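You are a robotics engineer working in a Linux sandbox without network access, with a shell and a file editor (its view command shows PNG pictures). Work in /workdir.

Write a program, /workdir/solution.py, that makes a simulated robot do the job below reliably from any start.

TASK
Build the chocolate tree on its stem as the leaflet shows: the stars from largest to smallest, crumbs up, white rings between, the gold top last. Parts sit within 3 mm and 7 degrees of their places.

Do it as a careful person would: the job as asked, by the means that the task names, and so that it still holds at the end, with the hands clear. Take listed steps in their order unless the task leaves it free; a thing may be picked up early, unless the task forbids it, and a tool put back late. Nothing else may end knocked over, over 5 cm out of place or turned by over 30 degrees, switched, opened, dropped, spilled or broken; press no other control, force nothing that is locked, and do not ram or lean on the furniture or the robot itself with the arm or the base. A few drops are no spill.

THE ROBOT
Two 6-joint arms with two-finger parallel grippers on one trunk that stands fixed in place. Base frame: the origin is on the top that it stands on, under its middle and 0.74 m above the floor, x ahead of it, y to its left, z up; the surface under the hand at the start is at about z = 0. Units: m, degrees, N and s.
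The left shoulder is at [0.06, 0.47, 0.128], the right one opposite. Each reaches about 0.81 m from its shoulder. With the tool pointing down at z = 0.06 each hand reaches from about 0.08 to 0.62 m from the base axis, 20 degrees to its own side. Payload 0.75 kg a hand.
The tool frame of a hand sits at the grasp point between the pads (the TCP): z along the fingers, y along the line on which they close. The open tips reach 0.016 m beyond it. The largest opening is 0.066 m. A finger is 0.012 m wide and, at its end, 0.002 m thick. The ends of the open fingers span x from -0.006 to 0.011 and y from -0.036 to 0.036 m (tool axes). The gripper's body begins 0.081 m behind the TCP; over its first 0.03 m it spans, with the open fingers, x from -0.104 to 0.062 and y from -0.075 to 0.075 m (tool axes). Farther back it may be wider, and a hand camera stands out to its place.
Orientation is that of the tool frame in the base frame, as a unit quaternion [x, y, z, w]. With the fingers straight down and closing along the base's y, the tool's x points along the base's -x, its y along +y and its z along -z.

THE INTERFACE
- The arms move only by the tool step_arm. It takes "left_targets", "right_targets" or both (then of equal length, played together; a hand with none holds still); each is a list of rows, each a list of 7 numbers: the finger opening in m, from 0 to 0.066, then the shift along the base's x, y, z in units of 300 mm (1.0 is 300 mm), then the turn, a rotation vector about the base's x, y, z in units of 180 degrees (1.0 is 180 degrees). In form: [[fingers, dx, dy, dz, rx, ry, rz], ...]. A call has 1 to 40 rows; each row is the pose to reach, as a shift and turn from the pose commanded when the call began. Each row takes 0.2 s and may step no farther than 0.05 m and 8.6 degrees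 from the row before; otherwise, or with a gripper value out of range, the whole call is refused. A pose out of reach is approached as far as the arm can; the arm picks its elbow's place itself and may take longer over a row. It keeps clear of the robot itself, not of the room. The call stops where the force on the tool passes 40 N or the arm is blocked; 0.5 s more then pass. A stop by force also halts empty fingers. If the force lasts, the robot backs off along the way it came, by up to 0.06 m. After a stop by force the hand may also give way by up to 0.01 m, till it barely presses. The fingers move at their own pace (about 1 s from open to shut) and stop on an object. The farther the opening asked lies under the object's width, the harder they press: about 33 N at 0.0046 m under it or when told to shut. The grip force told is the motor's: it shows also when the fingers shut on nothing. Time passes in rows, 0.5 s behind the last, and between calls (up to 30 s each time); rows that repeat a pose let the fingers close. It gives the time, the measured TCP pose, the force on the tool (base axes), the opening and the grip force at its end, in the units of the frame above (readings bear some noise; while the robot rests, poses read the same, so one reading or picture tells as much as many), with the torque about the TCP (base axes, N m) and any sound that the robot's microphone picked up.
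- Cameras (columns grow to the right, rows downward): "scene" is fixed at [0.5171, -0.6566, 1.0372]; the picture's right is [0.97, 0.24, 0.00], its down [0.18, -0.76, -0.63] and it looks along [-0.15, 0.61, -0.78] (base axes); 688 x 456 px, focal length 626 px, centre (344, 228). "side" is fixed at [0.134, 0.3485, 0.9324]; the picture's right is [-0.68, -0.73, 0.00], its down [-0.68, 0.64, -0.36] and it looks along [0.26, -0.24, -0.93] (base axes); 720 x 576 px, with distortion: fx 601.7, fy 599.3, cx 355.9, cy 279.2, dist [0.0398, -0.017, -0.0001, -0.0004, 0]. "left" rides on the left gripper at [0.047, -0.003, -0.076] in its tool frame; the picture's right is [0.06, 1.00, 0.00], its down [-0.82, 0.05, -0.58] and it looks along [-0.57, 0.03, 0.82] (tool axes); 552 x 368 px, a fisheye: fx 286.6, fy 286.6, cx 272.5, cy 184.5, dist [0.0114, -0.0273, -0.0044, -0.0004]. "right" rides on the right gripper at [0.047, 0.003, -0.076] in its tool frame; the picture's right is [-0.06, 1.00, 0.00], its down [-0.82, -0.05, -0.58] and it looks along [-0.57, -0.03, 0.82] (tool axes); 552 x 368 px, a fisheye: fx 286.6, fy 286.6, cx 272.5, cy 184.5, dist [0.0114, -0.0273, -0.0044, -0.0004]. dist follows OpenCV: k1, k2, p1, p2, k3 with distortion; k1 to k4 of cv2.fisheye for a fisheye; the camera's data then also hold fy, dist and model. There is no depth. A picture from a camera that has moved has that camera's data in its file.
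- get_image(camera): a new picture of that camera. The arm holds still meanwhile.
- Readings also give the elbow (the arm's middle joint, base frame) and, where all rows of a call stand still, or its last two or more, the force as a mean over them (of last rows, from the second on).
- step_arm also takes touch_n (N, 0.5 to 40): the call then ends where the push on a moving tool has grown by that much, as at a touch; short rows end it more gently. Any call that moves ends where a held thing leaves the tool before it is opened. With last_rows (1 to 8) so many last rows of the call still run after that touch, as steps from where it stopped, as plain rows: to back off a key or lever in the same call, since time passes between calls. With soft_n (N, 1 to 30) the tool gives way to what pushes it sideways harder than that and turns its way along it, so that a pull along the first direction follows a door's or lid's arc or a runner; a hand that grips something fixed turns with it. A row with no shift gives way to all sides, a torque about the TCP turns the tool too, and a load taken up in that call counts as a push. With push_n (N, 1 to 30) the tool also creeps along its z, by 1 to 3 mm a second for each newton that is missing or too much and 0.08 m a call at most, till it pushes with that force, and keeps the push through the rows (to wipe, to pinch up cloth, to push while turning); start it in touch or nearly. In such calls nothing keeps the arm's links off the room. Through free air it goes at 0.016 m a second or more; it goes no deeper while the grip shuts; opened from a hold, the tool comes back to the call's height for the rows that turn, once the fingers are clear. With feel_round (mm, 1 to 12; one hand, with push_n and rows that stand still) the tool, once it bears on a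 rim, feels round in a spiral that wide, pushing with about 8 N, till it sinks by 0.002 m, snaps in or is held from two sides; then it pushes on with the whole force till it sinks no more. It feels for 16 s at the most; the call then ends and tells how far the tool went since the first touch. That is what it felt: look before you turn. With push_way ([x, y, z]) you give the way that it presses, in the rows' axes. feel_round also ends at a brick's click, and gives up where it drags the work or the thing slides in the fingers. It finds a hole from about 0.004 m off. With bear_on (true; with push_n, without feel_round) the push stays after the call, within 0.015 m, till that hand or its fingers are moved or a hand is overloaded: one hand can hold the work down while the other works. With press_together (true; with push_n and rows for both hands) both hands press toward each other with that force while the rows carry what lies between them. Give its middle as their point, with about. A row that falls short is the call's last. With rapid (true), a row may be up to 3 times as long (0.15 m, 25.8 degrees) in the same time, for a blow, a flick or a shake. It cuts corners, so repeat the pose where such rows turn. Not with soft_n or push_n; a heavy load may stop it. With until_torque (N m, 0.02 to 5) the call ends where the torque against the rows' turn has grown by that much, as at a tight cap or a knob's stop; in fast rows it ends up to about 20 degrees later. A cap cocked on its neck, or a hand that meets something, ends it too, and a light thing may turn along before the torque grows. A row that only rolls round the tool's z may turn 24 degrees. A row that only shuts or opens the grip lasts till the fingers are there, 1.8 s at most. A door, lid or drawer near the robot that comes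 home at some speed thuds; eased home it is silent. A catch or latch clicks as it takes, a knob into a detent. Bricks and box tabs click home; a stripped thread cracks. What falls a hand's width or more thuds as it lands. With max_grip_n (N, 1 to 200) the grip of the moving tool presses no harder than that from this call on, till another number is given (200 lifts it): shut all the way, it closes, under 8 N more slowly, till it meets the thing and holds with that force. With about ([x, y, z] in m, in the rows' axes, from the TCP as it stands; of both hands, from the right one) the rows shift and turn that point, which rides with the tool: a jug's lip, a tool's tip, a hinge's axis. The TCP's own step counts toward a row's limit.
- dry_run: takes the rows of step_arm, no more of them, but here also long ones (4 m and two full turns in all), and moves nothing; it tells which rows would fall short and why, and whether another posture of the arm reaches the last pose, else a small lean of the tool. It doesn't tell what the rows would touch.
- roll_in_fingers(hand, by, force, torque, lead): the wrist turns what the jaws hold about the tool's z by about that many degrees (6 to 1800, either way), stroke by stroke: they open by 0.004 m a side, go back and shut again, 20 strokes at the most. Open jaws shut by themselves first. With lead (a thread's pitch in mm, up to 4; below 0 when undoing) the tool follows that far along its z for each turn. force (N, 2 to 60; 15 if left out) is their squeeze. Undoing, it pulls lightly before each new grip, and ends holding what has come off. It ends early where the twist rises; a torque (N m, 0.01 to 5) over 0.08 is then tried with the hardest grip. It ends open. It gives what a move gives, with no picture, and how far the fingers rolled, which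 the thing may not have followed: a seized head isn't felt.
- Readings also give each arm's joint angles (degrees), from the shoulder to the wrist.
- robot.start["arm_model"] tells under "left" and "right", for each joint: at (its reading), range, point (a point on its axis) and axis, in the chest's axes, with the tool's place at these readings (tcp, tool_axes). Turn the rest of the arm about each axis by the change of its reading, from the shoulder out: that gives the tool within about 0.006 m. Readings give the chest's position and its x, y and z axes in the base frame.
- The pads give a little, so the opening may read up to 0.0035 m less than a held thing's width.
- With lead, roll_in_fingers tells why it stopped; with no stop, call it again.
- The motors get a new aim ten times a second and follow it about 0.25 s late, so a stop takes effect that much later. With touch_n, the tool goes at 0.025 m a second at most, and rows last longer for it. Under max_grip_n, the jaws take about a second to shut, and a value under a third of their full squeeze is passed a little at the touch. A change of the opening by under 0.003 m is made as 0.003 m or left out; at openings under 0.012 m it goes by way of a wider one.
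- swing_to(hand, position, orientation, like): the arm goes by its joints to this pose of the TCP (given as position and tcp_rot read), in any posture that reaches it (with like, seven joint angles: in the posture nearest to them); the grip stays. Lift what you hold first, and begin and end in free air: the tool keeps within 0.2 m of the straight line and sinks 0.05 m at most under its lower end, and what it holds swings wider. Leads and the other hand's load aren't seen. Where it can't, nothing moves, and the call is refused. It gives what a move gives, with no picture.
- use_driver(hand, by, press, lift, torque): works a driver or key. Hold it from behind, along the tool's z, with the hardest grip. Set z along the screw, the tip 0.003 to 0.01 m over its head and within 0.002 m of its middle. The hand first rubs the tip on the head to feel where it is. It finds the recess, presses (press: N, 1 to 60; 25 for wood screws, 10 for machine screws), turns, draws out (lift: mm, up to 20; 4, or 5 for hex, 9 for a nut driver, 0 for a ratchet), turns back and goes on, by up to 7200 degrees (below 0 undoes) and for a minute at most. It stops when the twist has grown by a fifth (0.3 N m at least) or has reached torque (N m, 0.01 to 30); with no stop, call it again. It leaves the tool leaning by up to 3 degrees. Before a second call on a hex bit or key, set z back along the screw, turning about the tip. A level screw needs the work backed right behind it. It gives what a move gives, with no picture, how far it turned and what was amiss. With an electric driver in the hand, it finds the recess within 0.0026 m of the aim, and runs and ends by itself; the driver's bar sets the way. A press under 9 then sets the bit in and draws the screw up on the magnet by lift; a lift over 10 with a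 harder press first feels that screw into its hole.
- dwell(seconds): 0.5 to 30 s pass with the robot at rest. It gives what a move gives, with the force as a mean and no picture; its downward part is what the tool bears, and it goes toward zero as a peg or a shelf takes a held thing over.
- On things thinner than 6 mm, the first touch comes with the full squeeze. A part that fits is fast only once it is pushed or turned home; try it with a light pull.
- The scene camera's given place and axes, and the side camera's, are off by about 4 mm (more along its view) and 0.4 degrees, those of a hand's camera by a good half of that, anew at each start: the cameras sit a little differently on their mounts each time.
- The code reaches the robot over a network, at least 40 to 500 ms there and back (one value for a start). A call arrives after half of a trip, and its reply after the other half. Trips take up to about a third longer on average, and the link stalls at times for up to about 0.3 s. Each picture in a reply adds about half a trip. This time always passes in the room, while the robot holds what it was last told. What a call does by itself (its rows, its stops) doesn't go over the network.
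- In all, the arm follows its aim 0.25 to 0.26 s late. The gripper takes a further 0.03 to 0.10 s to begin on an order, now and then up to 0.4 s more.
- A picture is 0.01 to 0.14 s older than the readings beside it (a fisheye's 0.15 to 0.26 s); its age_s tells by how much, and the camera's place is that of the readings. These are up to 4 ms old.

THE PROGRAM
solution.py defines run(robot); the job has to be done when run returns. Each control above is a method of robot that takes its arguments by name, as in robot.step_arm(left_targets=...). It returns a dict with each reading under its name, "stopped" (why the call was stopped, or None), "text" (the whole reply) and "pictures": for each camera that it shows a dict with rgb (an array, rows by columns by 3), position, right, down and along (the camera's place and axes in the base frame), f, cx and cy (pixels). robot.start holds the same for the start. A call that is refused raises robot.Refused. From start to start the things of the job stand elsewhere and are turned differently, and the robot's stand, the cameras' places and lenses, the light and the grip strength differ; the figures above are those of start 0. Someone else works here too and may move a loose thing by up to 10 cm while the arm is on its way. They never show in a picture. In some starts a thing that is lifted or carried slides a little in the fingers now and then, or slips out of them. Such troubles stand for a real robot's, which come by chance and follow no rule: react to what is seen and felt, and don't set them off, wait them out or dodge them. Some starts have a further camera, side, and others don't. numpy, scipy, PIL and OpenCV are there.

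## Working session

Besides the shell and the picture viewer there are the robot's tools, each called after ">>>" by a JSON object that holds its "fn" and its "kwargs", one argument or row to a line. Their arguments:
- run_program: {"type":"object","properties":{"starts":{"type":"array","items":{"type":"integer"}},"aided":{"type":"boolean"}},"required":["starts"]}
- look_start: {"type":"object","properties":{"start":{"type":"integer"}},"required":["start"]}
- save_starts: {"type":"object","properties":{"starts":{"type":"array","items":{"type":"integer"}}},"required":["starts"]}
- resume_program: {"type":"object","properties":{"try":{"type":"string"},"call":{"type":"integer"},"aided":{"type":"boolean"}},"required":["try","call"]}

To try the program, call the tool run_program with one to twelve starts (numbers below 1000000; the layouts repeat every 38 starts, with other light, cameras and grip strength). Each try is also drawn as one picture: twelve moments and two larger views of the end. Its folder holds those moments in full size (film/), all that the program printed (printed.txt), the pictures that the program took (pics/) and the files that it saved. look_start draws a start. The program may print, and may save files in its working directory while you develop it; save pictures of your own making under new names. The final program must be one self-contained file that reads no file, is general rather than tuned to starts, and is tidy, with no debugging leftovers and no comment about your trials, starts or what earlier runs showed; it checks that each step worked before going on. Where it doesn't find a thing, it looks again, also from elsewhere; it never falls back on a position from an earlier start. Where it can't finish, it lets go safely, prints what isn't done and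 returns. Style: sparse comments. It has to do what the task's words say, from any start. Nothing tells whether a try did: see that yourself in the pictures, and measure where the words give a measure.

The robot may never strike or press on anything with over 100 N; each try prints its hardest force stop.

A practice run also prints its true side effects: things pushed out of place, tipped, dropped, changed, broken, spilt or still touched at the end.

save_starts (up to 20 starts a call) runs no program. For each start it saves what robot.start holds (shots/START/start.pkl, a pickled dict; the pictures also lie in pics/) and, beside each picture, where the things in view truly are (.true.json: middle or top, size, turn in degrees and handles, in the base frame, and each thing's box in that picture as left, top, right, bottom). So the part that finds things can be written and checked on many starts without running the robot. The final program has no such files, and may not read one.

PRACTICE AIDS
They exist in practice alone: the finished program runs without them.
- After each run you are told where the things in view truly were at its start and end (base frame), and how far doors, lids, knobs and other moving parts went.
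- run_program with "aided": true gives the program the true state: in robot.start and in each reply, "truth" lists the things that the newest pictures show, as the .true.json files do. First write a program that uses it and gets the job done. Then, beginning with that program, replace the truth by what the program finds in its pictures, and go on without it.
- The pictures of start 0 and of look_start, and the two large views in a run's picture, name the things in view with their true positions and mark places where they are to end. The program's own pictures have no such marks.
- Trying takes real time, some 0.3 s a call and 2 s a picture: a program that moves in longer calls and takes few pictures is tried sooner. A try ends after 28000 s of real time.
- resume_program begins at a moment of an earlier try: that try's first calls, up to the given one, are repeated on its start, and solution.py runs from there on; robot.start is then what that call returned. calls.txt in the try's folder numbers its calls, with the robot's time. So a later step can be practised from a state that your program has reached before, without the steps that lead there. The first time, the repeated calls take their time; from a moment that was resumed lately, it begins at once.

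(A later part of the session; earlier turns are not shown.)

View /workdir/runs/002_start1/pics/000_side.png

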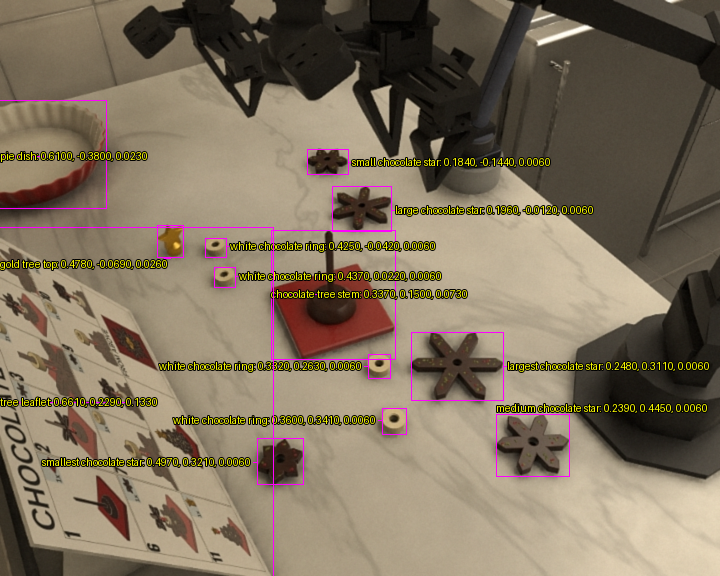

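```bash
cd /workdir; mkdir -p dev; cat > dev/common.py <<'E'
import pickle, json, glob, numpy as np, cv2
def load(s):
    d=pickle.load(open(f'/workdir/shots/{s}/start.pkl','rb'))
    return d
def truth(s):
    out={}
    for f in sorted(glob.glob(f'/workdir/shots/{s}/pics/*.true.json')):
        for t in json.load(open(f))['things']:
            out[(t['name'],tuple(t['centre']))]=t
    return list(out.values())
E
cd dev; python3 -c "
from common import *
for s in range(38):
    d=load(s); T=truth(s)
    print(s, list(d['pictures']), [p['rgb'].shape[:2] for p in d['pictures'].values()], d['left_position'], d['right_position'], d['chest position'], np.round(d['pictures']['scene']['position'],2))
    print('    ', '; '.join('%s %.3f %.3f y%d'%(t['name'].replace('chocolate ','').replace(' star',''),t['centre'][0],t['centre'][1],t['yaw'])+(' tilt%s'%t['tilt'] if t['tilt'] else '') for t in T))
"; python3 -c "
from common import *
import collections
S=collections.defaultdict(set)
for s in range(38):
    for t in truth(s): S[t['name']].add((tuple(t['size']),tuple(t['foot_top_z'])))
for k,v in S.items(): print(k,v)
"
```

```text
0 ['scene', 'right', 'left', 'side'] [(456, 688), (368, 552), (368, 552), (576, 720)] [0.3656, 0.2011, 0.2152] [0.3304, -0.1226, 0.2153] [0.0001, -0.0001, 0.1279] [ 0.52 -0.66  1.04]
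     tree stem 0.334 0.103 y-92; largest 0.158 0.239 y-74; white ring 0.467 0.120 y-78; large 0.165 0.055 y155; white ring 0.488 -0.016 y-180; medium 0.305 0.243 y-95; white ring 0.442 0.260 y-66; small 0.257 -0.141 y-74; white ring 0.467 -0.108 y-70; smallest 0.320 0.352 y-52; gold tree top 0.330 -0.125 y-111; tree leaflet 0.655 0.187 y-90
1 ['scene', 'right', 'left', 'side'] [(456, 688), (368, 552), (368, 552), (576, 720)] [0.314, 0.2764, 0.3259] [0.3455, -0.0712, 0.2143] [0.0003, 0.0, 0.128] [0.03 1.16 0.76]
     tree stem 0.337 0.150 y-98; largest 0.248 0.311 y-90; white ring 0.332 0.263 y-107; large 0.196 -0.012 y-68; white ring 0.437 0.022 y-54; medium 0.239 0.445 y-87; white ring 0.360 0.341 y68; small 0.184 -0.144 y89; white ring 0.425 -0.042 y-85; smallest 0.497 0.321 y-9; gold tree top 0.478 -0.069 y-168; tree leaflet 0.661 0.229 y-89; pie dish 0.610 -0.380 y-90
2 ['scene', 'right', 'left', 'side'] [(456, 688), (368, 552), (368, 552), (576, 720)] [0.3504, 0.038, 0.2139] [0.2972, -0.1914, 0.2956] [0.0001, -0.0001, 0.128] [-0.27 -0.61  0.59]
     tree stem 0.160 -0.004 y-79; largest 0.131 0.156 y-85; white ring 0.244 0.151 y-95; large 0.184 -0.165 y-70; white ring 0.311 -0.047 y-109; medium 0.165 0.301 y-43; white ring 0.302 0.084 y11; small 0.191 -0.288 y-62; white ring 0.278 -0.243 y-67; smallest 0.306 0.275 y-79; gold tree top 0.301 -0.305 y-63; tree leaflet 0.463 -0.024 y-85
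3 ['scene', 'right', 'left', 'side'] [(456, 688), (368, 552), (368, 552), (576, 720)] [0.3326, 0.1149, 0.2148] [0.2915, -0.1999, 0.2965] [0.0001, -0.0, 0.128] [-0.2   0.4   0.84]
     tree stem 0.219 -0.019 y-99; largest 0.239 0.133 y-94; white ring 0.344 0.134 y146; large 0.236 -0.179 y-91; white ring 0.351 -0.067 y-64; medium 0.161 0.297 y-80; white ring 0.325 0.205 y-107; small 0.103 -0.314 y-65; white ring 0.378 -0.187 y-111; smallest 0.279 0.337 y-92; gold tree top 0.303 -0.310 y-110; tree leaflet 0.494 0.070 y-87
4 ['scene', 'right', 'left', 'side'] [(456, 688), (368, 552), (368, 552), (576, 720)] [0.2884, -0.0043, 0.2144] [0.3502, -0.2944, 0.2655] [0.0002, -0.0, 0.1281] [ 0.12 -0.76  0.65]
     tree stem 0.261 -0.062 y-98; largest 0.170 0.103 y-89; white ring 0.399 -0.045 y-99; large 0.231 -0.224 y-53; white ring 0.389 -0.195 y-97; medium 0.300 0.155 y-84; white ring 0.383 0.166 y-55; small 0.236 -0.369 y-63; white ring 0.379 -0.268 y-64; smallest 0.414 0.258 y-160; gold tree top 0.338 -0.354 y166; tree leaflet 0.584 -0.167 y-77
5 ['scene', 'right', 'left', 'side'] [(456, 688), (368, 552), (368, 552), (576, 720)] [0.3256, 0.1338, 0.2152] [0.3148, -0.16, 0.2817] [0.0, 0.0001, 0.1279] [ 0.62 -0.39  0.87]
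     tree stem 0.340 0.046 y-89; largest 0.250 0.200 y-87; white ring 0.494 0.045 y-100; large 0.184 -0.073 y-84; white ring 0.334 -0.102 y-120; medium 0.167 0.354 y-34; white ring 0.357 0.208 y144; small 0.281 -0.227 y-49; white ring 0.469 -0.056 y-63; smallest 0.452 0.379 y23; gold tree top 0.443 -0.151 y-178; tree leaflet 0.631 -0.045 y-89
6 ['scene', 'right', 'left', 'side'] [(456, 688), (368, 552), (368, 552), (576, 720)] [0.3316, 0.2549, 0.2657] [0.3387, -0.0986, 0.2143] [0.0001, 0.0, 0.1281] [-0.06 -0.32  0.85]
     tree stem 0.237 0.098 y-83; largest 0.209 0.262 y-91; white ring 0.405 0.203 y15; large 0.197 -0.065 y-70; white ring 0.296 -0.023 y-114; medium 0.213 0.405 y-74; white ring 0.390 0.262 y-121; small 0.172 -0.209 y161; white ring 0.305 -0.078 y-95; smallest 0.325 0.417 y-126; gold tree top 0.445 -0.120 y104; tree leaflet 0.611 0.099 y-91; pie dish 0.560 -0.430 y-90
7 ['scene', 'right', 'left', 'side'] [(456, 688), (368, 552), (368, 552), (576, 720)] [0.3438, 0.0756, 0.2142] [0.3739, -0.2837, 0.2416] [0.0, -0.0001, 0.1278] [-0.14 -0.49  0.82]
     tree stem 0.308 -0.062 y-82; largest 0.182 0.103 y-91; white ring 0.313 0.120 y19; large 0.223 -0.215 y-66; white ring 0.337 -0.177 y-114; medium 0.167 0.249 y-36; white ring 0.405 0.168 y-98; small 0.171 -0.367 y-17; white ring 0.353 -0.286 y59; smallest 0.345 0.243 y-27; gold tree top 0.345 -0.358 y-78; tree leaflet 0.565 -0.017 y-94; pie dish 0.610 -0.580 y-90
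8 ['scene', 'right', 'left', 'side'] [(456, 688), (368, 552), (368, 552), (576, 720)] [0.3214, 0.1444, 0.2153] [0.3405, -0.0898, 0.2148] [-0.0, -0.0, 0.128] [-0.37  0.65  1.01]
     tree stem 0.300 0.039 y-90; largest 0.152 0.081 y-89; white ring 0.294 0.167 y-64; large 0.241 -0.107 y-36; white ring 0.388 -0.076 y-114; medium 0.174 0.240 y90; white ring 0.372 0.270 y-101; small 0.258 -0.297 y-67; white ring 0.356 -0.153 y-100; smallest 0.420 0.347 y-10; gold tree top 0.441 -0.167 y16; tree leaflet 0.553 0.085 y-87
9 ['scene', 'right', 'left', 'side'] [(456, 688), (368, 552), (368, 552), (576, 720)] [0.3484, 0.0509, 0.2136] [0.3607, -0.2094, 0.2159] [-0.0, 0.0, 0.128] [0.61 0.62 0.62]
     tree stem 0.267 -0.008 y-91; largest 0.189 0.136 y-92; white ring 0.374 0.025 y-57; large 0.203 -0.154 y-100; white ring 0.333 -0.118 y-100; medium 0.214 0.264 y-76; white ring 0.308 0.120 y-98; small 0.098 -0.301 y-23; white ring 0.368 -0.197 y-110; smallest 0.334 0.316 y-30; gold tree top 0.372 -0.259 y161; tree leaflet 0.532 0.100 y-89; pie dish 0.560 -0.530 y-90
10 ['scene', 'right', 'left', 'side'] [(456, 688), (368, 552), (368, 552), (576, 720)] [0.3095, 0.282, 0.3405] [0.2849, -0.0447, 0.2141] [-0.0001, -0.0, 0.1279] [ 0.61 -0.22  0.86]
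     tree stem 0.277 0.132 y-86; largest 0.231 0.280 y97; white ring 0.333 0.232 y-90; large 0.208 -0.038 y-46; white ring 0.407 0.140 y24; medium 0.254 0.410 y-82; white ring 0.386 0.209 y43; small 0.209 -0.180 y111; white ring 0.354 -0.073 y-87; smallest 0.377 0.399 y-69; gold tree top 0.324 -0.014 y-103; tree leaflet 0.579 0.149 y-84
11 ['scene', 'right', 'left', 'side'] [(456, 688), (368, 552), (368, 552), (576, 720)] [0.3336, 0.1143, 0.2154] [0.3276, -0.1291, 0.2148] [0.0001, -0.0001, 0.1281] [-0.3   0.42  0.74]
     tree stem 0.200 -0.007 y-95; largest 0.115 0.160 y-168; white ring 0.332 0.109 y-40; large 0.159 -0.148 y-86; white ring 0.341 -0.049 y-56; medium 0.165 0.314 y-59; white ring 0.254 0.204 y-88; small 0.104 -0.277 y-125; white ring 0.311 -0.124 y-152; smallest 0.318 0.272 y-48; gold tree top 0.238 -0.252 y43; tree leaflet 0.503 0.050 y-81
12 ['scene', 'right', 'left', 'side'] [(456, 688), (368, 552), (368, 552), (576, 720)] [0.3438, 0.0787, 0.2155] [0.2868, -0.2066, 0.2926] [-0.0, 0.0002, 0.128] [-0.24 -0.64  0.61]
     tree stem 0.142 0.005 y96; largest 0.073 0.156 y-87; white ring 0.171 0.116 y-91; large 0.064 -0.165 y-70; white ring 0.216 -0.115 y123; medium 0.064 0.310 y-127; white ring 0.250 0.190 y-80; small 0.076 -0.294 y-169; white ring 0.259 -0.224 y-89; smallest 0.295 0.344 y-154; gold tree top 0.224 -0.283 y-95; tree leaflet 0.399 0.060 y-88
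13 ['scene', 'right', 'left', 'side'] [(456, 688), (368, 552), (368, 552), (576, 720)] [0.3342, 0.1095, 0.2144] [0.3654, -0.2004, 0.2161] [0.0001, 0.0002, 0.128] [-0.21 -0.56  0.71]
     tree stem 0.173 -0.004 y-89; largest 0.158 0.150 y-93; white ring 0.262 0.114 y-69; large 0.057 -0.143 y-79; white ring 0.264 -0.148 y-125; medium 0.161 0.288 y-31; white ring 0.254 0.183 y-96; small 0.050 -0.283 y-62; white ring 0.194 -0.147 y-82; smallest 0.377 0.340 y114; gold tree top 0.279 -0.287 y-89; tree leaflet 0.475 -0.051 y-105; pie dish 0.510 -0.530 y-90
14 ['scene', 'right', 'left', 'side'] [(456, 688), (368, 552), (368, 552), (576, 720)] [0.3442, 0.0771, 0.2144] [0.2803, -0.2162, 0.3054] [-0.0, -0.0001, 0.1281] [ 0.32 -0.73  0.64]
     tree stem 0.242 0.007 y-85; largest 0.230 0.150 y-90; white ring 0.359 -0.006 y-108; large 0.244 -0.123 y-178; white ring 0.330 -0.147 y19; medium 0.140 0.290 y-25; white ring 0.332 0.139 y-157; small 0.245 -0.264 y-172; white ring 0.372 -0.225 y-65; smallest 0.314 0.309 y-20; gold tree top 0.324 -0.314 y-92; tree leaflet 0.550 0.091 y-72
15 ['scene', 'right', 'left', 'side'] [(456, 688), (368, 552), (368, 552), (576, 720)] [0.333, 0.1157, 0.2542] [0.3295, -0.1264, 0.2577] [-0.0, 0.0002, 0.1281] [-0.4  -0.29  0.65]
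     tree stem 0.286 0.054 y86; largest 0.113 0.189 y-63; white ring 0.246 0.161 y-100; large 0.235 -0.121 y-19; white ring 0.343 -0.081 y-93; medium 0.251 0.269 y-67; white ring 0.351 0.186 y-80; small 0.238 -0.277 y-16; white ring 0.326 -0.144 y-86; smallest 0.234 0.425 y-101; gold tree top 0.382 -0.169 y-97; tree leaflet 0.549 0.132 y-106
16 ['scene', 'right', 'left', 'side'] [(456, 688), (368, 552), (368, 552), (576, 720)] [0.3387, 0.0961, 0.2144] [0.3615, -0.2073, 0.2159] [-0.0001, -0.0, 0.1279] [-0.08 -0.43  0.82]
     tree stem 0.285 0.040 y-92; largest 0.222 0.187 y-86; white ring 0.420 0.075 y-119; large 0.204 -0.118 y-100; white ring 0.316 -0.082 y122; medium 0.202 0.322 y-32; white ring 0.377 0.200 y100; small 0.177 -0.281 y-68; white ring 0.319 -0.196 y-121; smallest 0.349 0.311 y130; gold tree top 0.277 -0.253 y111; tree leaflet 0.581 0.002 y-96; pie dish 0.560 -0.480 y-90
17 ['scene', 'right', 'left', 'side'] [(456, 688), (368, 552), (368, 552), (576, 720)] [0.2849, 0.045, 0.2696] [0.3062, -0.1758, 0.2815] [0.0001, -0.0001, 0.1281] [-0.25 -0.53  0.6 ]
     tree stem 0.324 -0.008 y-93; largest 0.153 0.138 y-126; white ring 0.374 0.117 y-117; large 0.197 -0.163 y-70; white ring 0.337 -0.175 y-77; medium 0.288 0.200 y-76; white ring 0.373 0.174 y-104; small 0.235 -0.342 y84; white ring 0.409 -0.249 y-78; smallest 0.306 0.305 y-65; gold tree top 0.310 -0.313 y-62; tree leaflet 0.589 -0.071 y-101
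18 ['scene', 'right', 'left', 'side'] [(456, 688), (368, 552), (368, 552), (576, 720)] [0.3452, 0.235, 0.2481] [0.3271, -0.1317, 0.2149] [0.0001, 0.0001, 0.128] [-0.14 -0.51  0.6 ]
     tree stem 0.320 0.099 y-87; largest 0.160 0.181 y-77; white ring 0.324 0.230 y140; large 0.164 -0.008 y-126; white ring 0.424 0.013 y-116; medium 0.197 0.323 y69; white ring 0.477 0.194 y-79; small 0.234 -0.139 y-45; white ring 0.336 -0.100 y-93; smallest 0.466 0.335 y-87; gold tree top 0.301 -0.234 y-106; tree leaflet 0.631 0.083 y-87
19 ['scene', 'right', 'left', 'side'] [(456, 688), (368, 552), (368, 552), (576, 720)] [0.3434, 0.0791, 0.2145] [0.3194, -0.1494, 0.2157] [-0.0, -0.0001, 0.1281] [ 0.42 -0.67  0.7 ]
     tree stem 0.209 0.000 y-84; largest 0.259 0.154 y-87; white ring 0.355 0.064 y-77; large 0.234 -0.184 y150; white ring 0.419 -0.055 y-77; medium 0.091 0.247 y-88; white ring 0.397 0.166 y-80; small 0.247 -0.343 y171; white ring 0.406 -0.146 y-100; smallest 0.291 0.312 y-27; gold tree top 0.337 -0.281 y-79; tree leaflet 0.583 -0.123 y-81
20 ['scene', 'right', 'left', 'side'] [(456, 688), (368, 552), (368, 552), (576, 720)] [0.2868, 0.2069, 0.2798] [0.3466, -0.0677, 0.2399] [-0.0001, 0.0, 0.1279] [-0.01 -0.33  0.82]
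     tree stem 0.273 0.132 y-94; largest 0.280 0.293 y-109; white ring 0.380 0.187 y-58; large 0.168 -0.025 y-109; white ring 0.421 0.013 y-92; medium 0.215 0.456 y-67; white ring 0.437 0.314 y-63; small 0.303 -0.054 y-51; white ring 0.418 -0.052 y-73; smallest 0.351 0.441 y-23; gold tree top 0.266 -0.160 y47; tree leaflet 0.603 0.190 y-86
21 ['scene', 'right', 'left', 'side'] [(456, 688), (368, 552), (368, 552), (576, 720)] [0.3262, 0.1352, 0.2696] [0.3296, -0.1251, 0.2443] [0.0, -0.0001, 0.1281] [0.52 0.97 1.03]
     tree stem 0.330 0.090 y-88; largest 0.267 0.259 y-88; white ring 0.381 0.211 y-171; large 0.195 -0.058 y-75; white ring 0.300 -0.141 y166; medium 0.214 0.425 y-66; white ring 0.448 0.290 y-72; small 0.310 -0.216 y-83; white ring 0.366 -0.102 y-110; smallest 0.418 0.398 y-66; gold tree top 0.491 -0.205 y-17; tree leaflet 0.607 0.087 y-82
22 ['scene', 'right', 'left', 'side'] [(456, 688), (368, 552), (368, 552), (576, 720)] [0.376, 0.179, 0.215] [0.3229, -0.142, 0.2155] [0.0, 0.0002, 0.1281] [-0.22 -0.32  0.83]
     tree stem 0.225 0.035 y-90; largest 0.143 0.186 y-80; white ring 0.277 0.183 y-90; large 0.174 -0.118 y-60; white ring 0.292 -0.066 y154; medium 0.156 0.331 y-78; white ring 0.308 0.254 y-86; small 0.194 -0.279 y-71; white ring 0.303 -0.130 y-89; smallest 0.368 0.319 y114; gold tree top 0.305 -0.245 y-86; tree leaflet 0.527 -0.036 y-99; pie dish 0.510 -0.480 y-90
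23 ['scene', 'right', 'left', 'side'] [(456, 688), (368, 552), (368, 552), (576, 720)] [0.3091, 0.1705, 0.2492] [0.3362, -0.1059, 0.2149] [0.0001, -0.0, 0.1282] [-0.28 -0.46  0.59]
     tree stem 0.275 0.045 y-95; largest 0.214 0.198 y-88; white ring 0.307 0.173 y-84; large 0.120 -0.001 y-108; white ring 0.343 -0.067 y-54; medium 0.200 0.345 y-67; white ring 0.351 0.283 y-75; small 0.116 -0.139 y-15; white ring 0.201 -0.182 y-61; smallest 0.457 0.308 y77; gold tree top 0.273 -0.240 y127; tree leaflet 0.520 -0.041 y-87
24 ['scene', 'right', 'left', 'side'] [(456, 688), (368, 552), (368, 552), (576, 720)] [0.3, 0.1877, 0.3006] [0.3503, -0.045, 0.2142] [0.0001, 0.0001, 0.1281] [0.23 0.78 0.78]
     tree stem 0.334 0.131 y-69; largest 0.247 0.299 y-93; white ring 0.338 0.273 y-76; large 0.268 -0.025 y-176; white ring 0.356 -0.005 y-71; medium 0.234 0.456 y-61; white ring 0.392 0.289 y125; small 0.264 -0.159 y-50; white ring 0.381 -0.052 y-91; smallest 0.485 0.415 y-107; gold tree top 0.397 -0.163 y11; tree leaflet 0.593 0.085 y-102
25 ['scene', 'right', 'left', 'side'] [(456, 688), (368, 552), (368, 552), (576, 720)] [0.3394, 0.0941, 0.2146] [0.3105, -0.1688, 0.261] [0.0, 0.0001, 0.128] [-0.47 -0.68  0.91]
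     tree stem 0.172 -0.001 y-80; largest 0.180 0.150 y-90; white ring 0.271 0.138 y55; large 0.198 -0.168 y-75; white ring 0.316 -0.027 y-70; medium 0.144 0.311 y-94; white ring 0.286 0.082 y-102; small 0.083 -0.228 y-50; white ring 0.310 -0.099 y-65; smallest 0.369 0.260 y-22; gold tree top 0.207 -0.329 y-148; tree leaflet 0.503 -0.095 y-107
26 ['scene', 'right', 'left', 'side'] [(456, 688), (368, 552), (368, 552), (576, 720)] [0.3502, 0.0402, 0.2135] [0.2806, -0.2154, 0.2917] [-0.0001, 0.0002, 0.1281] [ 0.24 -0.71  0.6 ]
     tree stem 0.276 -0.078 y-87; largest 0.194 0.088 y-100; white ring 0.397 0.045 y-125; large 0.288 -0.219 y-79; white ring 0.421 -0.111 y-109; medium 0.239 0.269 y-81; white ring 0.309 0.114 y145; small 0.160 -0.208 y24; white ring 0.419 -0.178 y-103; smallest 0.354 0.192 y-67; gold tree top 0.335 -0.310 y-12; tree leaflet 0.596 -0.066 y-102
27 ['scene', 'right', 'left', 'side'] [(456, 688), (368, 552), (368, 552), (576, 720)] [0.2897, 0.2031, 0.2754] [0.3475, -0.0612, 0.2149] [0.0001, -0.0, 0.128] [0.28 0.84 0.68]
     tree stem 0.327 0.084 y77; largest 0.253 0.247 y-78; white ring 0.355 0.228 y-84; large 0.156 -0.032 y-78; white ring 0.329 -0.074 y-105; medium 0.260 0.435 y-35; white ring 0.503 0.248 y-67; small 0.266 -0.213 y-26; white ring 0.393 -0.091 y-126; smallest 0.480 0.379 y-134; gold tree top 0.254 -0.093 y-106; tree leaflet 0.595 -0.046 y-72
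28 ['scene', 'right', 'left', 'side'] [(456, 688), (368, 552), (368, 552), (576, 720)] [0.2945, 0.1952, 0.2965] [0.3387, -0.0969, 0.2148] [-0.0001, -0.0, 0.128] [ 0.35 -0.6   0.63]
     tree stem 0.332 0.092 y-87; largest 0.165 0.183 y-93; white ring 0.268 0.219 y-56; large 0.143 -0.011 y-113; white ring 0.400 -0.031 y148; medium 0.152 0.341 y-27; white ring 0.399 0.282 y-42; small 0.305 -0.153 y95; white ring 0.347 -0.021 y-106; smallest 0.392 0.433 y-27; gold tree top 0.411 -0.207 y-62; tree leaflet 0.602 0.084 y-73
29 ['scene', 'right', 'left', 'side'] [(456, 688), (368, 552), (368, 552), (576, 720)] [0.2686, 0.2306, 0.3323] [0.3475, -0.0603, 0.2137] [-0.0001, -0.0, 0.128] [-0.1  -0.32  0.82]
     tree stem 0.280 0.120 y-93; largest 0.219 0.295 y-113; white ring 0.431 0.229 y-121; large 0.143 0.031 y-92; white ring 0.426 0.076 y-54; medium 0.225 0.489 y-68; white ring 0.340 0.316 y-74; small 0.099 -0.160 y-34; white ring 0.361 -0.066 y-111; smallest 0.425 0.449 y-171; gold tree top 0.240 -0.129 y-87; tree leaflet 0.606 0.259 y-88; pie dish 0.560 -0.380 y-90
30 ['scene', 'right', 'left', 'side'] [(456, 688), (368, 552), (368, 552), (576, 720)] [0.3217, 0.1444, 0.2588] [0.2647, -0.1155, 0.2767] [-0.0, 0.0001, 0.1278] [-0.27 -0.55  0.61]
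     tree stem 0.226 0.040 y-87; largest 0.155 0.201 y15; white ring 0.309 0.152 y-150; large 0.173 -0.109 y178; white ring 0.352 0.031 y127; medium 0.190 0.340 y163; white ring 0.311 0.226 y-98; small 0.130 -0.221 y113; white ring 0.228 -0.206 y-120; smallest 0.299 0.314 y85; gold tree top 0.248 -0.307 y139; tree leaflet 0.489 0.045 y-88
31 ['scene', 'right', 'left', 'side'] [(456, 688), (368, 552), (368, 552), (576, 720)] [0.3291, 0.1255, 0.2151] [0.3185, -0.1518, 0.2159] [-0.0, -0.0001, 0.1281] [ 0.58 -0.42  0.83]
     tree stem 0.293 0.041 y-82; largest 0.136 0.135 y-84; white ring 0.320 0.159 y145; large 0.224 -0.111 y-97; white ring 0.364 -0.089 y-124; medium 0.110 0.320 y-89; white ring 0.285 0.267 y-91; small 0.143 -0.260 y-18; white ring 0.309 -0.100 y68; smallest 0.304 0.335 y-9; gold tree top 0.231 -0.264 y-103; tree leaflet 0.531 -0.035 y-85
32 ['scene', 'right', 'left', 'side'] [(456, 688), (368, 552), (368, 552), (576, 720)] [0.3355, 0.1078, 0.237] [0.3144, -0.1595, 0.216] [-0.0001, -0.0, 0.128] [-0.27 -0.36  0.77]
     tree stem 0.234 0.020 y-90; largest 0.206 0.176 y-103; white ring 0.362 0.126 y-84; large 0.214 -0.133 y-46; white ring 0.372 -0.097 y-61; medium 0.153 0.322 y-46; white ring 0.360 0.205 y-92; small 0.241 -0.279 y164; white ring 0.312 -0.141 y-94; smallest 0.306 0.325 y-50; gold tree top 0.353 -0.237 y-56; tree leaflet 0.548 0.001 y-95
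33 ['scene', 'right', 'left', 'side'] [(456, 688), (368, 552), (368, 552), (576, 720)] [0.3084, 0.1723, 0.2839] [0.3356, -0.1071, 0.2148] [0.0, 0.0001, 0.128] [-0.07 -0.39  0.84]
     tree stem 0.221 0.082 y-101; largest 0.234 0.247 y-90; white ring 0.375 0.103 y171; large 0.175 -0.078 y-81; white ring 0.373 0.034 y-64; medium 0.227 0.398 y-76; white ring 0.436 0.236 y-73; small 0.234 -0.242 y-45; white ring 0.418 -0.097 y-118; smallest 0.413 0.330 y18; gold tree top 0.385 -0.178 y-99; tree leaflet 0.595 0.116 y-92; pie dish 0.560 -0.430 y-90
34 ['scene', 'right', 'left', 'side'] [(456, 688), (368, 552), (368, 552), (576, 720)] [0.3187, 0.1517, 0.2626] [0.335, -0.1099, 0.2147] [-0.0001, -0.0, 0.128] [0.23 0.81 0.62]
     tree stem 0.259 0.024 y-91; largest 0.186 0.186 y-107; white ring 0.370 0.165 y-65; large 0.286 -0.109 y-92; white ring 0.392 -0.018 y161; medium 0.215 0.377 y-41; white ring 0.408 0.255 y-116; small 0.286 -0.299 y-24; white ring 0.306 -0.210 y-122; smallest 0.322 0.245 y-60; gold tree top 0.391 -0.245 y-143; tree leaflet 0.585 0.124 y-103
35 ['scene', 'right', 'left', 'side'] [(456, 688), (368, 552), (368, 552), (576, 720)] [0.3465, 0.0635, 0.2137] [0.3301, -0.2565, 0.2903] [0.0001, -0.0001, 0.1279] [-0.43 -0.6   1.09]
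     tree stem 0.127 -0.023 y-93; largest 0.109 0.142 y-154; white ring 0.246 0.006 y-119; large 0.123 -0.181 y-83; white ring 0.237 -0.140 y-100; medium 0.114 0.302 y-50; white ring 0.245 0.064 y-114; small 0.123 -0.333 y-25; white ring 0.288 -0.145 y-161; smallest 0.220 0.282 y-42; gold tree top 0.305 -0.232 y-32; tree leaflet 0.410 0.125 y-94; pie dish 0.460 -0.530 y-90
36 ['scene', 'right', 'left', 'side'] [(456, 688), (368, 552), (368, 552), (576, 720)] [0.3194, 0.1496, 0.263] [0.3308, -0.1212, 0.2152] [-0.0, -0.0, 0.128] [0.57 0.42 0.86]
     tree stem 0.286 0.038 y-107; largest 0.119 0.095 y-74; white ring 0.409 0.142 y-77; large 0.225 -0.120 y-77; white ring 0.354 -0.101 y169; medium 0.157 0.297 y-77; white ring 0.327 0.263 y73; small 0.115 -0.239 y96; white ring 0.401 -0.154 y-115; smallest 0.257 0.275 y-43; gold tree top 0.373 -0.223 y-51; tree leaflet 0.568 0.005 y-97
37 ['scene', 'right', 'left', 'side'] [(456, 688), (368, 552), (368, 552), (576, 720)] [0.3286, 0.1282, 0.2497] [0.3223, -0.1425, 0.2152] [0.0, -0.0002, 0.128] [ 0.66 -0.51  0.74]
     tree stem 0.257 0.033 y-84; largest 0.311 0.196 y-90; white ring 0.397 0.125 y-156; large 0.288 -0.115 y105; white ring 0.418 -0.024 y-87; medium 0.169 0.242 y-109; white ring 0.307 0.306 y-105; small 0.263 -0.286 y128; white ring 0.425 -0.112 y-63; smallest 0.458 0.333 y-33; gold tree top 0.411 -0.222 y-124; tree leaflet 0.584 -0.052 y-95
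chocolate tree stem {((0.13, 0.13, 0.146), (0.0, 0.146))}
largest chocolate star {((0.116, 0.1, 0.011), (0.0, 0.011))}
white chocolate ring {((0.028, 0.028, 0.012), (0.0, 0.012))}
large chocolate star {((0.1, 0.087, 0.011), (0.0, 0.011))}
medium chocolate star {((0.084, 0.073, 0.011), (0.0, 0.011))}
small chocolate star {((0.068, 0.059, 0.011), (0.0, 0.011))}
smallest chocolate star {((0.054, 0.047, 0.011), (0.0, 0.011))}
gold tree top {((0.04, 0.022, 0.051), (0.0, 0.051))}
tree leaflet {((0.42, 0.193, 0.265), (0.0, 0.265))}
pie dish {((0.252, 0.254, 0.045), (0.0, 0.045))}
```

```bash
cd /workdir/dev; python3 -c "
from common import *
for part,rng in enumerate([range(0,9),range(9,18),range(18,27),range(27,36)]):
  for cam in ['scene','side']:
    ims=[]
    for s in rng:
        im=load(s)['pictures'][cam]['rgb'][:,:,::-1].copy()
        cv2.putText(im,str(s),(5,25),0,1,(0,255,255),2)
        ims.append(im)
    g=np.vstack([np.hstack(ims[i*3:i*3+3]) for i in range(3)])
    cv2.imwrite(f'sheet_{cam}_{part}.jpg',g,[1,90])
"

```

```text
(no output)
```

View /workdir/dev/sheet_scene_0.jpg

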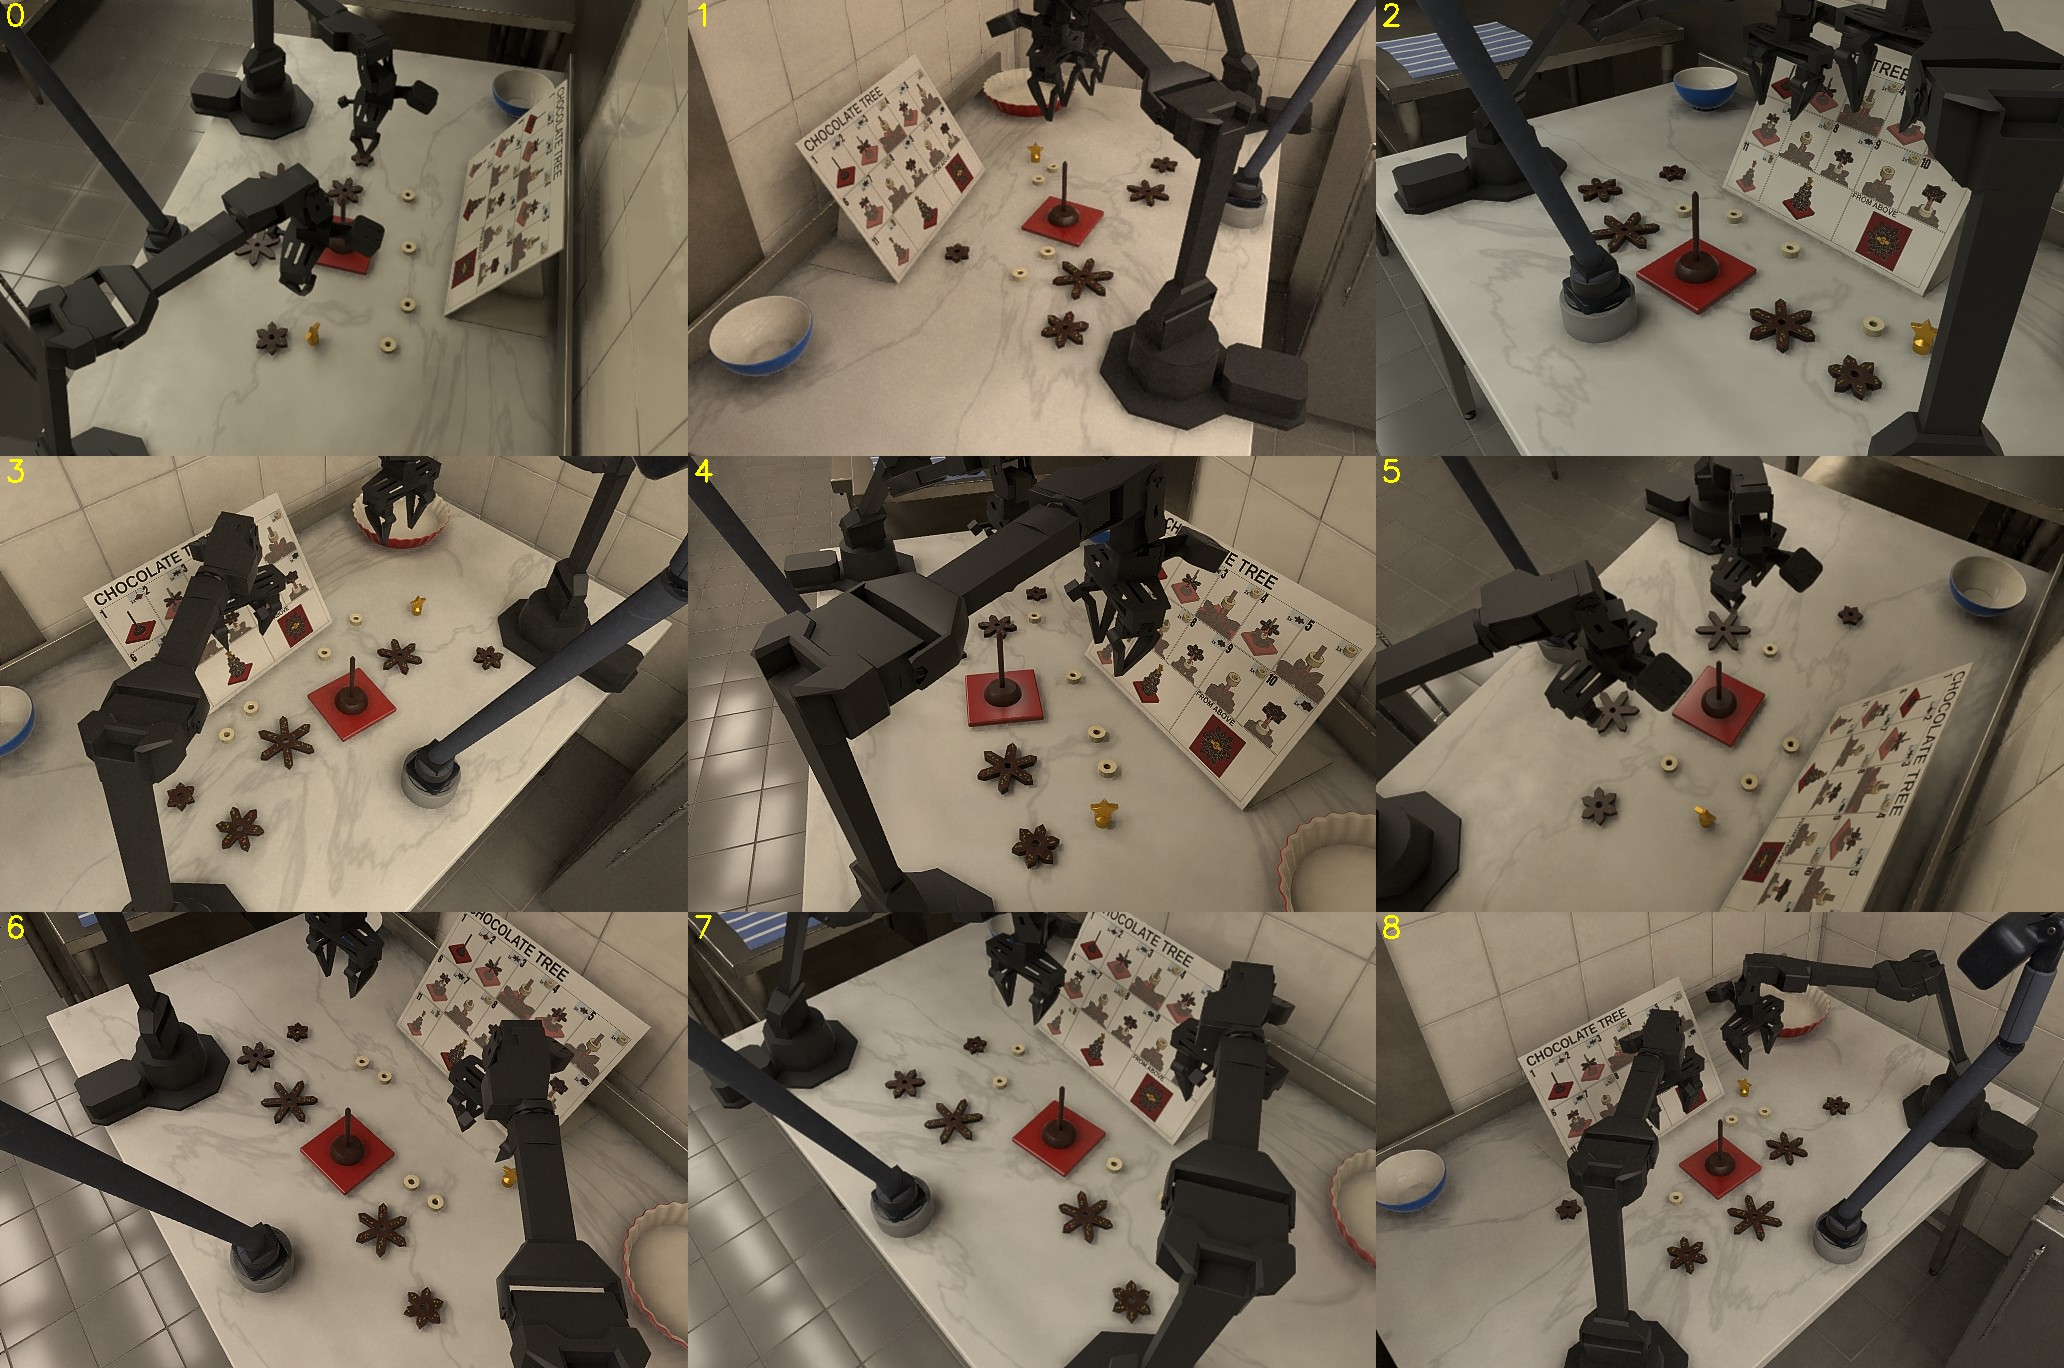

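View /workdir/dev/sheet_side_0.jpg

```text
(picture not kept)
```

```bash
cd /workdir/dev; python3 -c "
from common import *
ims=[]
for s in range(0,6):
  for cam in ['left','right']:
        im=load(s)['pictures'][cam]['rgb'][:,:,::-1].copy()
        cv2.putText(im,str(s)+cam,(5,25),0,1,(0,255,255),2)
        ims.append(im)
g=np.vstack([np.hstack(ims[i*4:i*4+4]) for i in range(3)])
cv2.imwrite(f'sheet_hand.jpg',g,[1,92])
"

```

```text
(no output)
```

View /workdir/dev/sheet_hand.jpg

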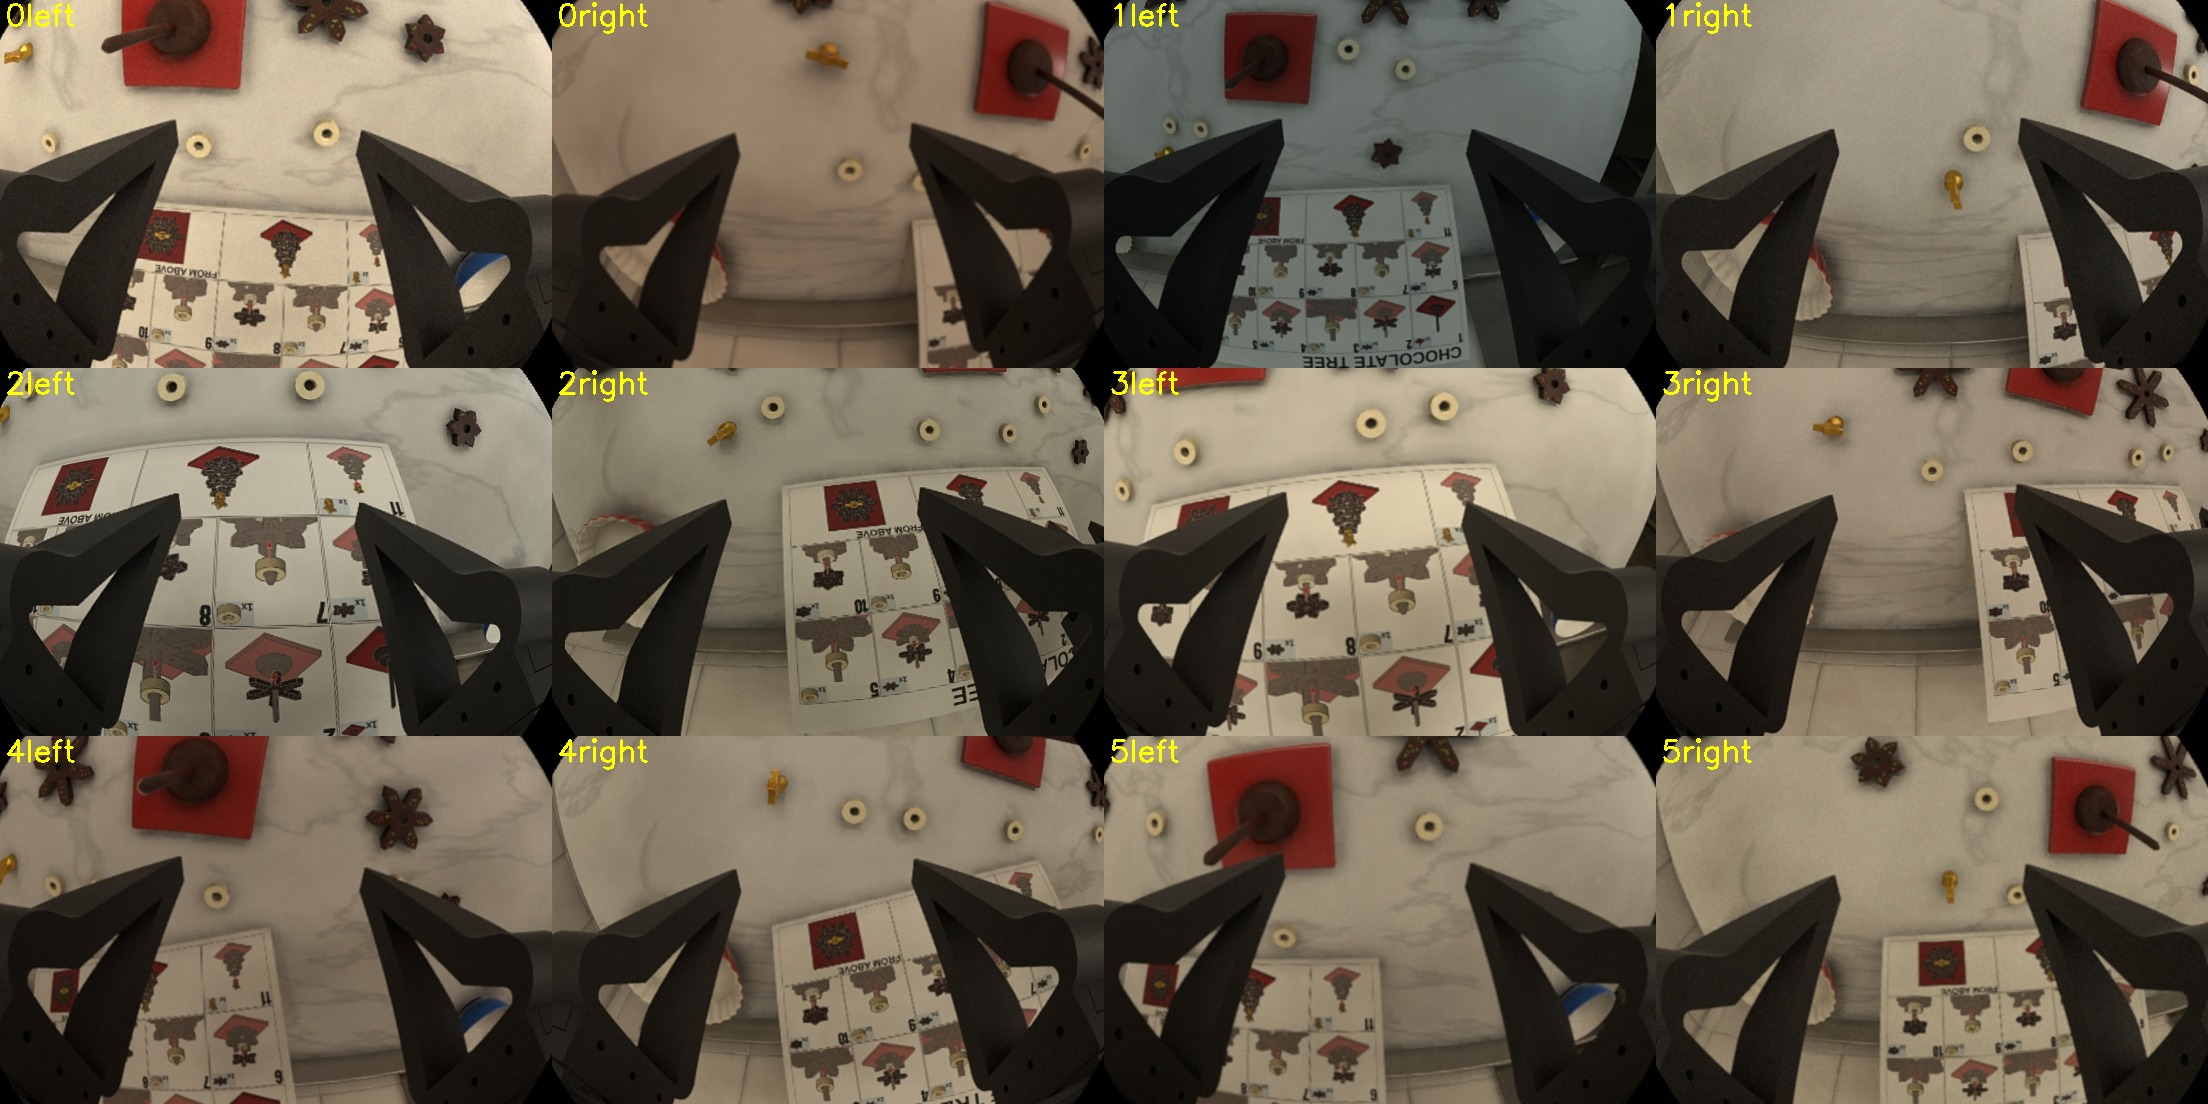

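```bash
cd /workdir; cat > dev/base.py <<'E'
import numpy as np, cv2, pickle
from scipy.spatial.transform import Rotation as Rot
DOWN=np.diag([-1.,1,-1])
def Rz(a): return Rot.from_euler('z',a,degrees=True).as_matrix()
def Ry(a): return Rot.from_euler('y',a,degrees=True).as_matrix()
def tool(yaw,tilt): return Rz(yaw)@Ry(-tilt)@DOWN
class Rig:
    def __init__(s,robot):
        s.r=robot; s.last=robot.start; s.grip={'left':.066,'right':.066}; s.log=[]
    def pose(s,h):
        return np.array(s.last[h+'_position']), Rot.from_quat(s.last[h+'_tcp_rot']).as_matrix()
    def shift(s,h,d,rv=np.zeros(3),step=.03,turn=7,hold=0,**kw):
        d=np.array(d,float); rv=np.array(rv,float)
        n=int(max(1,np.ceil(np.linalg.norm(d)/step),np.ceil(np.degrees(np.linalg.norm(rv))/turn)))
        rows=[[s.grip[h],*(d*k/n/.3),*(rv*k/n/np.pi)] for k in range(1,n+1)]
        rows+=[rows[-1]]*hold
        s.last=s.r.step_arm(**{h+'_targets':[[float(x) for x in r] for r in rows]},**kw)
        if s.last['stopped']: print('STOP',s.last['stopped'])
        return s.last
    def go(s,h,p,R,it=2,**kw):
        for i in range(it):
            p0,R0=s.pose(h)
            s.shift(h,np.array(p)-p0,Rot.from_matrix(R@R0.T).as_rotvec(),**kw)
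            p0,R0=s.pose(h)
            print(h,'err',np.round((p0-p)*1000,1),np.round(np.degrees(Rot.from_matrix(R0@R.T).as_rotvec()),1),s.last[h+'_force'],s.last['time_s'])
    def snap(s,cam,tag=''):
        s.last_img=r=s.r.get_image(camera=cam)
        s.log.append((tag,cam,r))
        return r['pictures'][cam]
    def save(s):
        pickle.dump(s.log,open('log.pkl','wb'))
E
cat dev/base.py > solution.py; cat >> solution.py <<'E'
def run(robot):
    g=Rig(robot)
    print(robot.start.keys())
    T={t['name']:t for t in robot.start['truth']}
    print(robot.start['truth'])
    r=g.shift('right',[0,-.15,.05]); print(r['text']); print(r.keys(), list(r['pictures']))
    L=T['tree leaflet']; c=np.array(L['centre']); yaw=L['yaw']+90
    fw=Rz(yaw)@[1,0,0]; lf=Rz(yaw)@[0,1,0]
    up=fw*np.cos(np.radians(63))+np.array([0,0,1])*np.sin(np.radians(63)); nrm=np.cross(up,lf)
    if nrm[2]<0: nrm=-nrm
    b=np.array([c[0],c[1],0])-fw*0.0965
    R=tool(yaw,28)
    for u,v,dist in [(-.13,.055,.16),(-.13,.055,.13),(-.125,.06,.125),(-.135,.05,.125),(0.02,.055,.13),(.16,.055,.13),(.16,.14,.14),(.08,.14,.14),(0,.14,.14),(-.08,.14,.14),(-.16,.14,.14),(-.16,.22,.14),(-.08,.22,.14),(0,.22,.14),(.08,.22,.14),(.16,.22,.14)]:
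        pt=b+lf*u+up*(v+.015)
        cam=pt+nrm*dist
        g.go('left',cam-R@[.047,0,-.076],R,it=1)
        g.snap('left')
    print(g.last_img['text']); print(g.last_img.keys())
    g.save()
E
```

```text
(no output)
```

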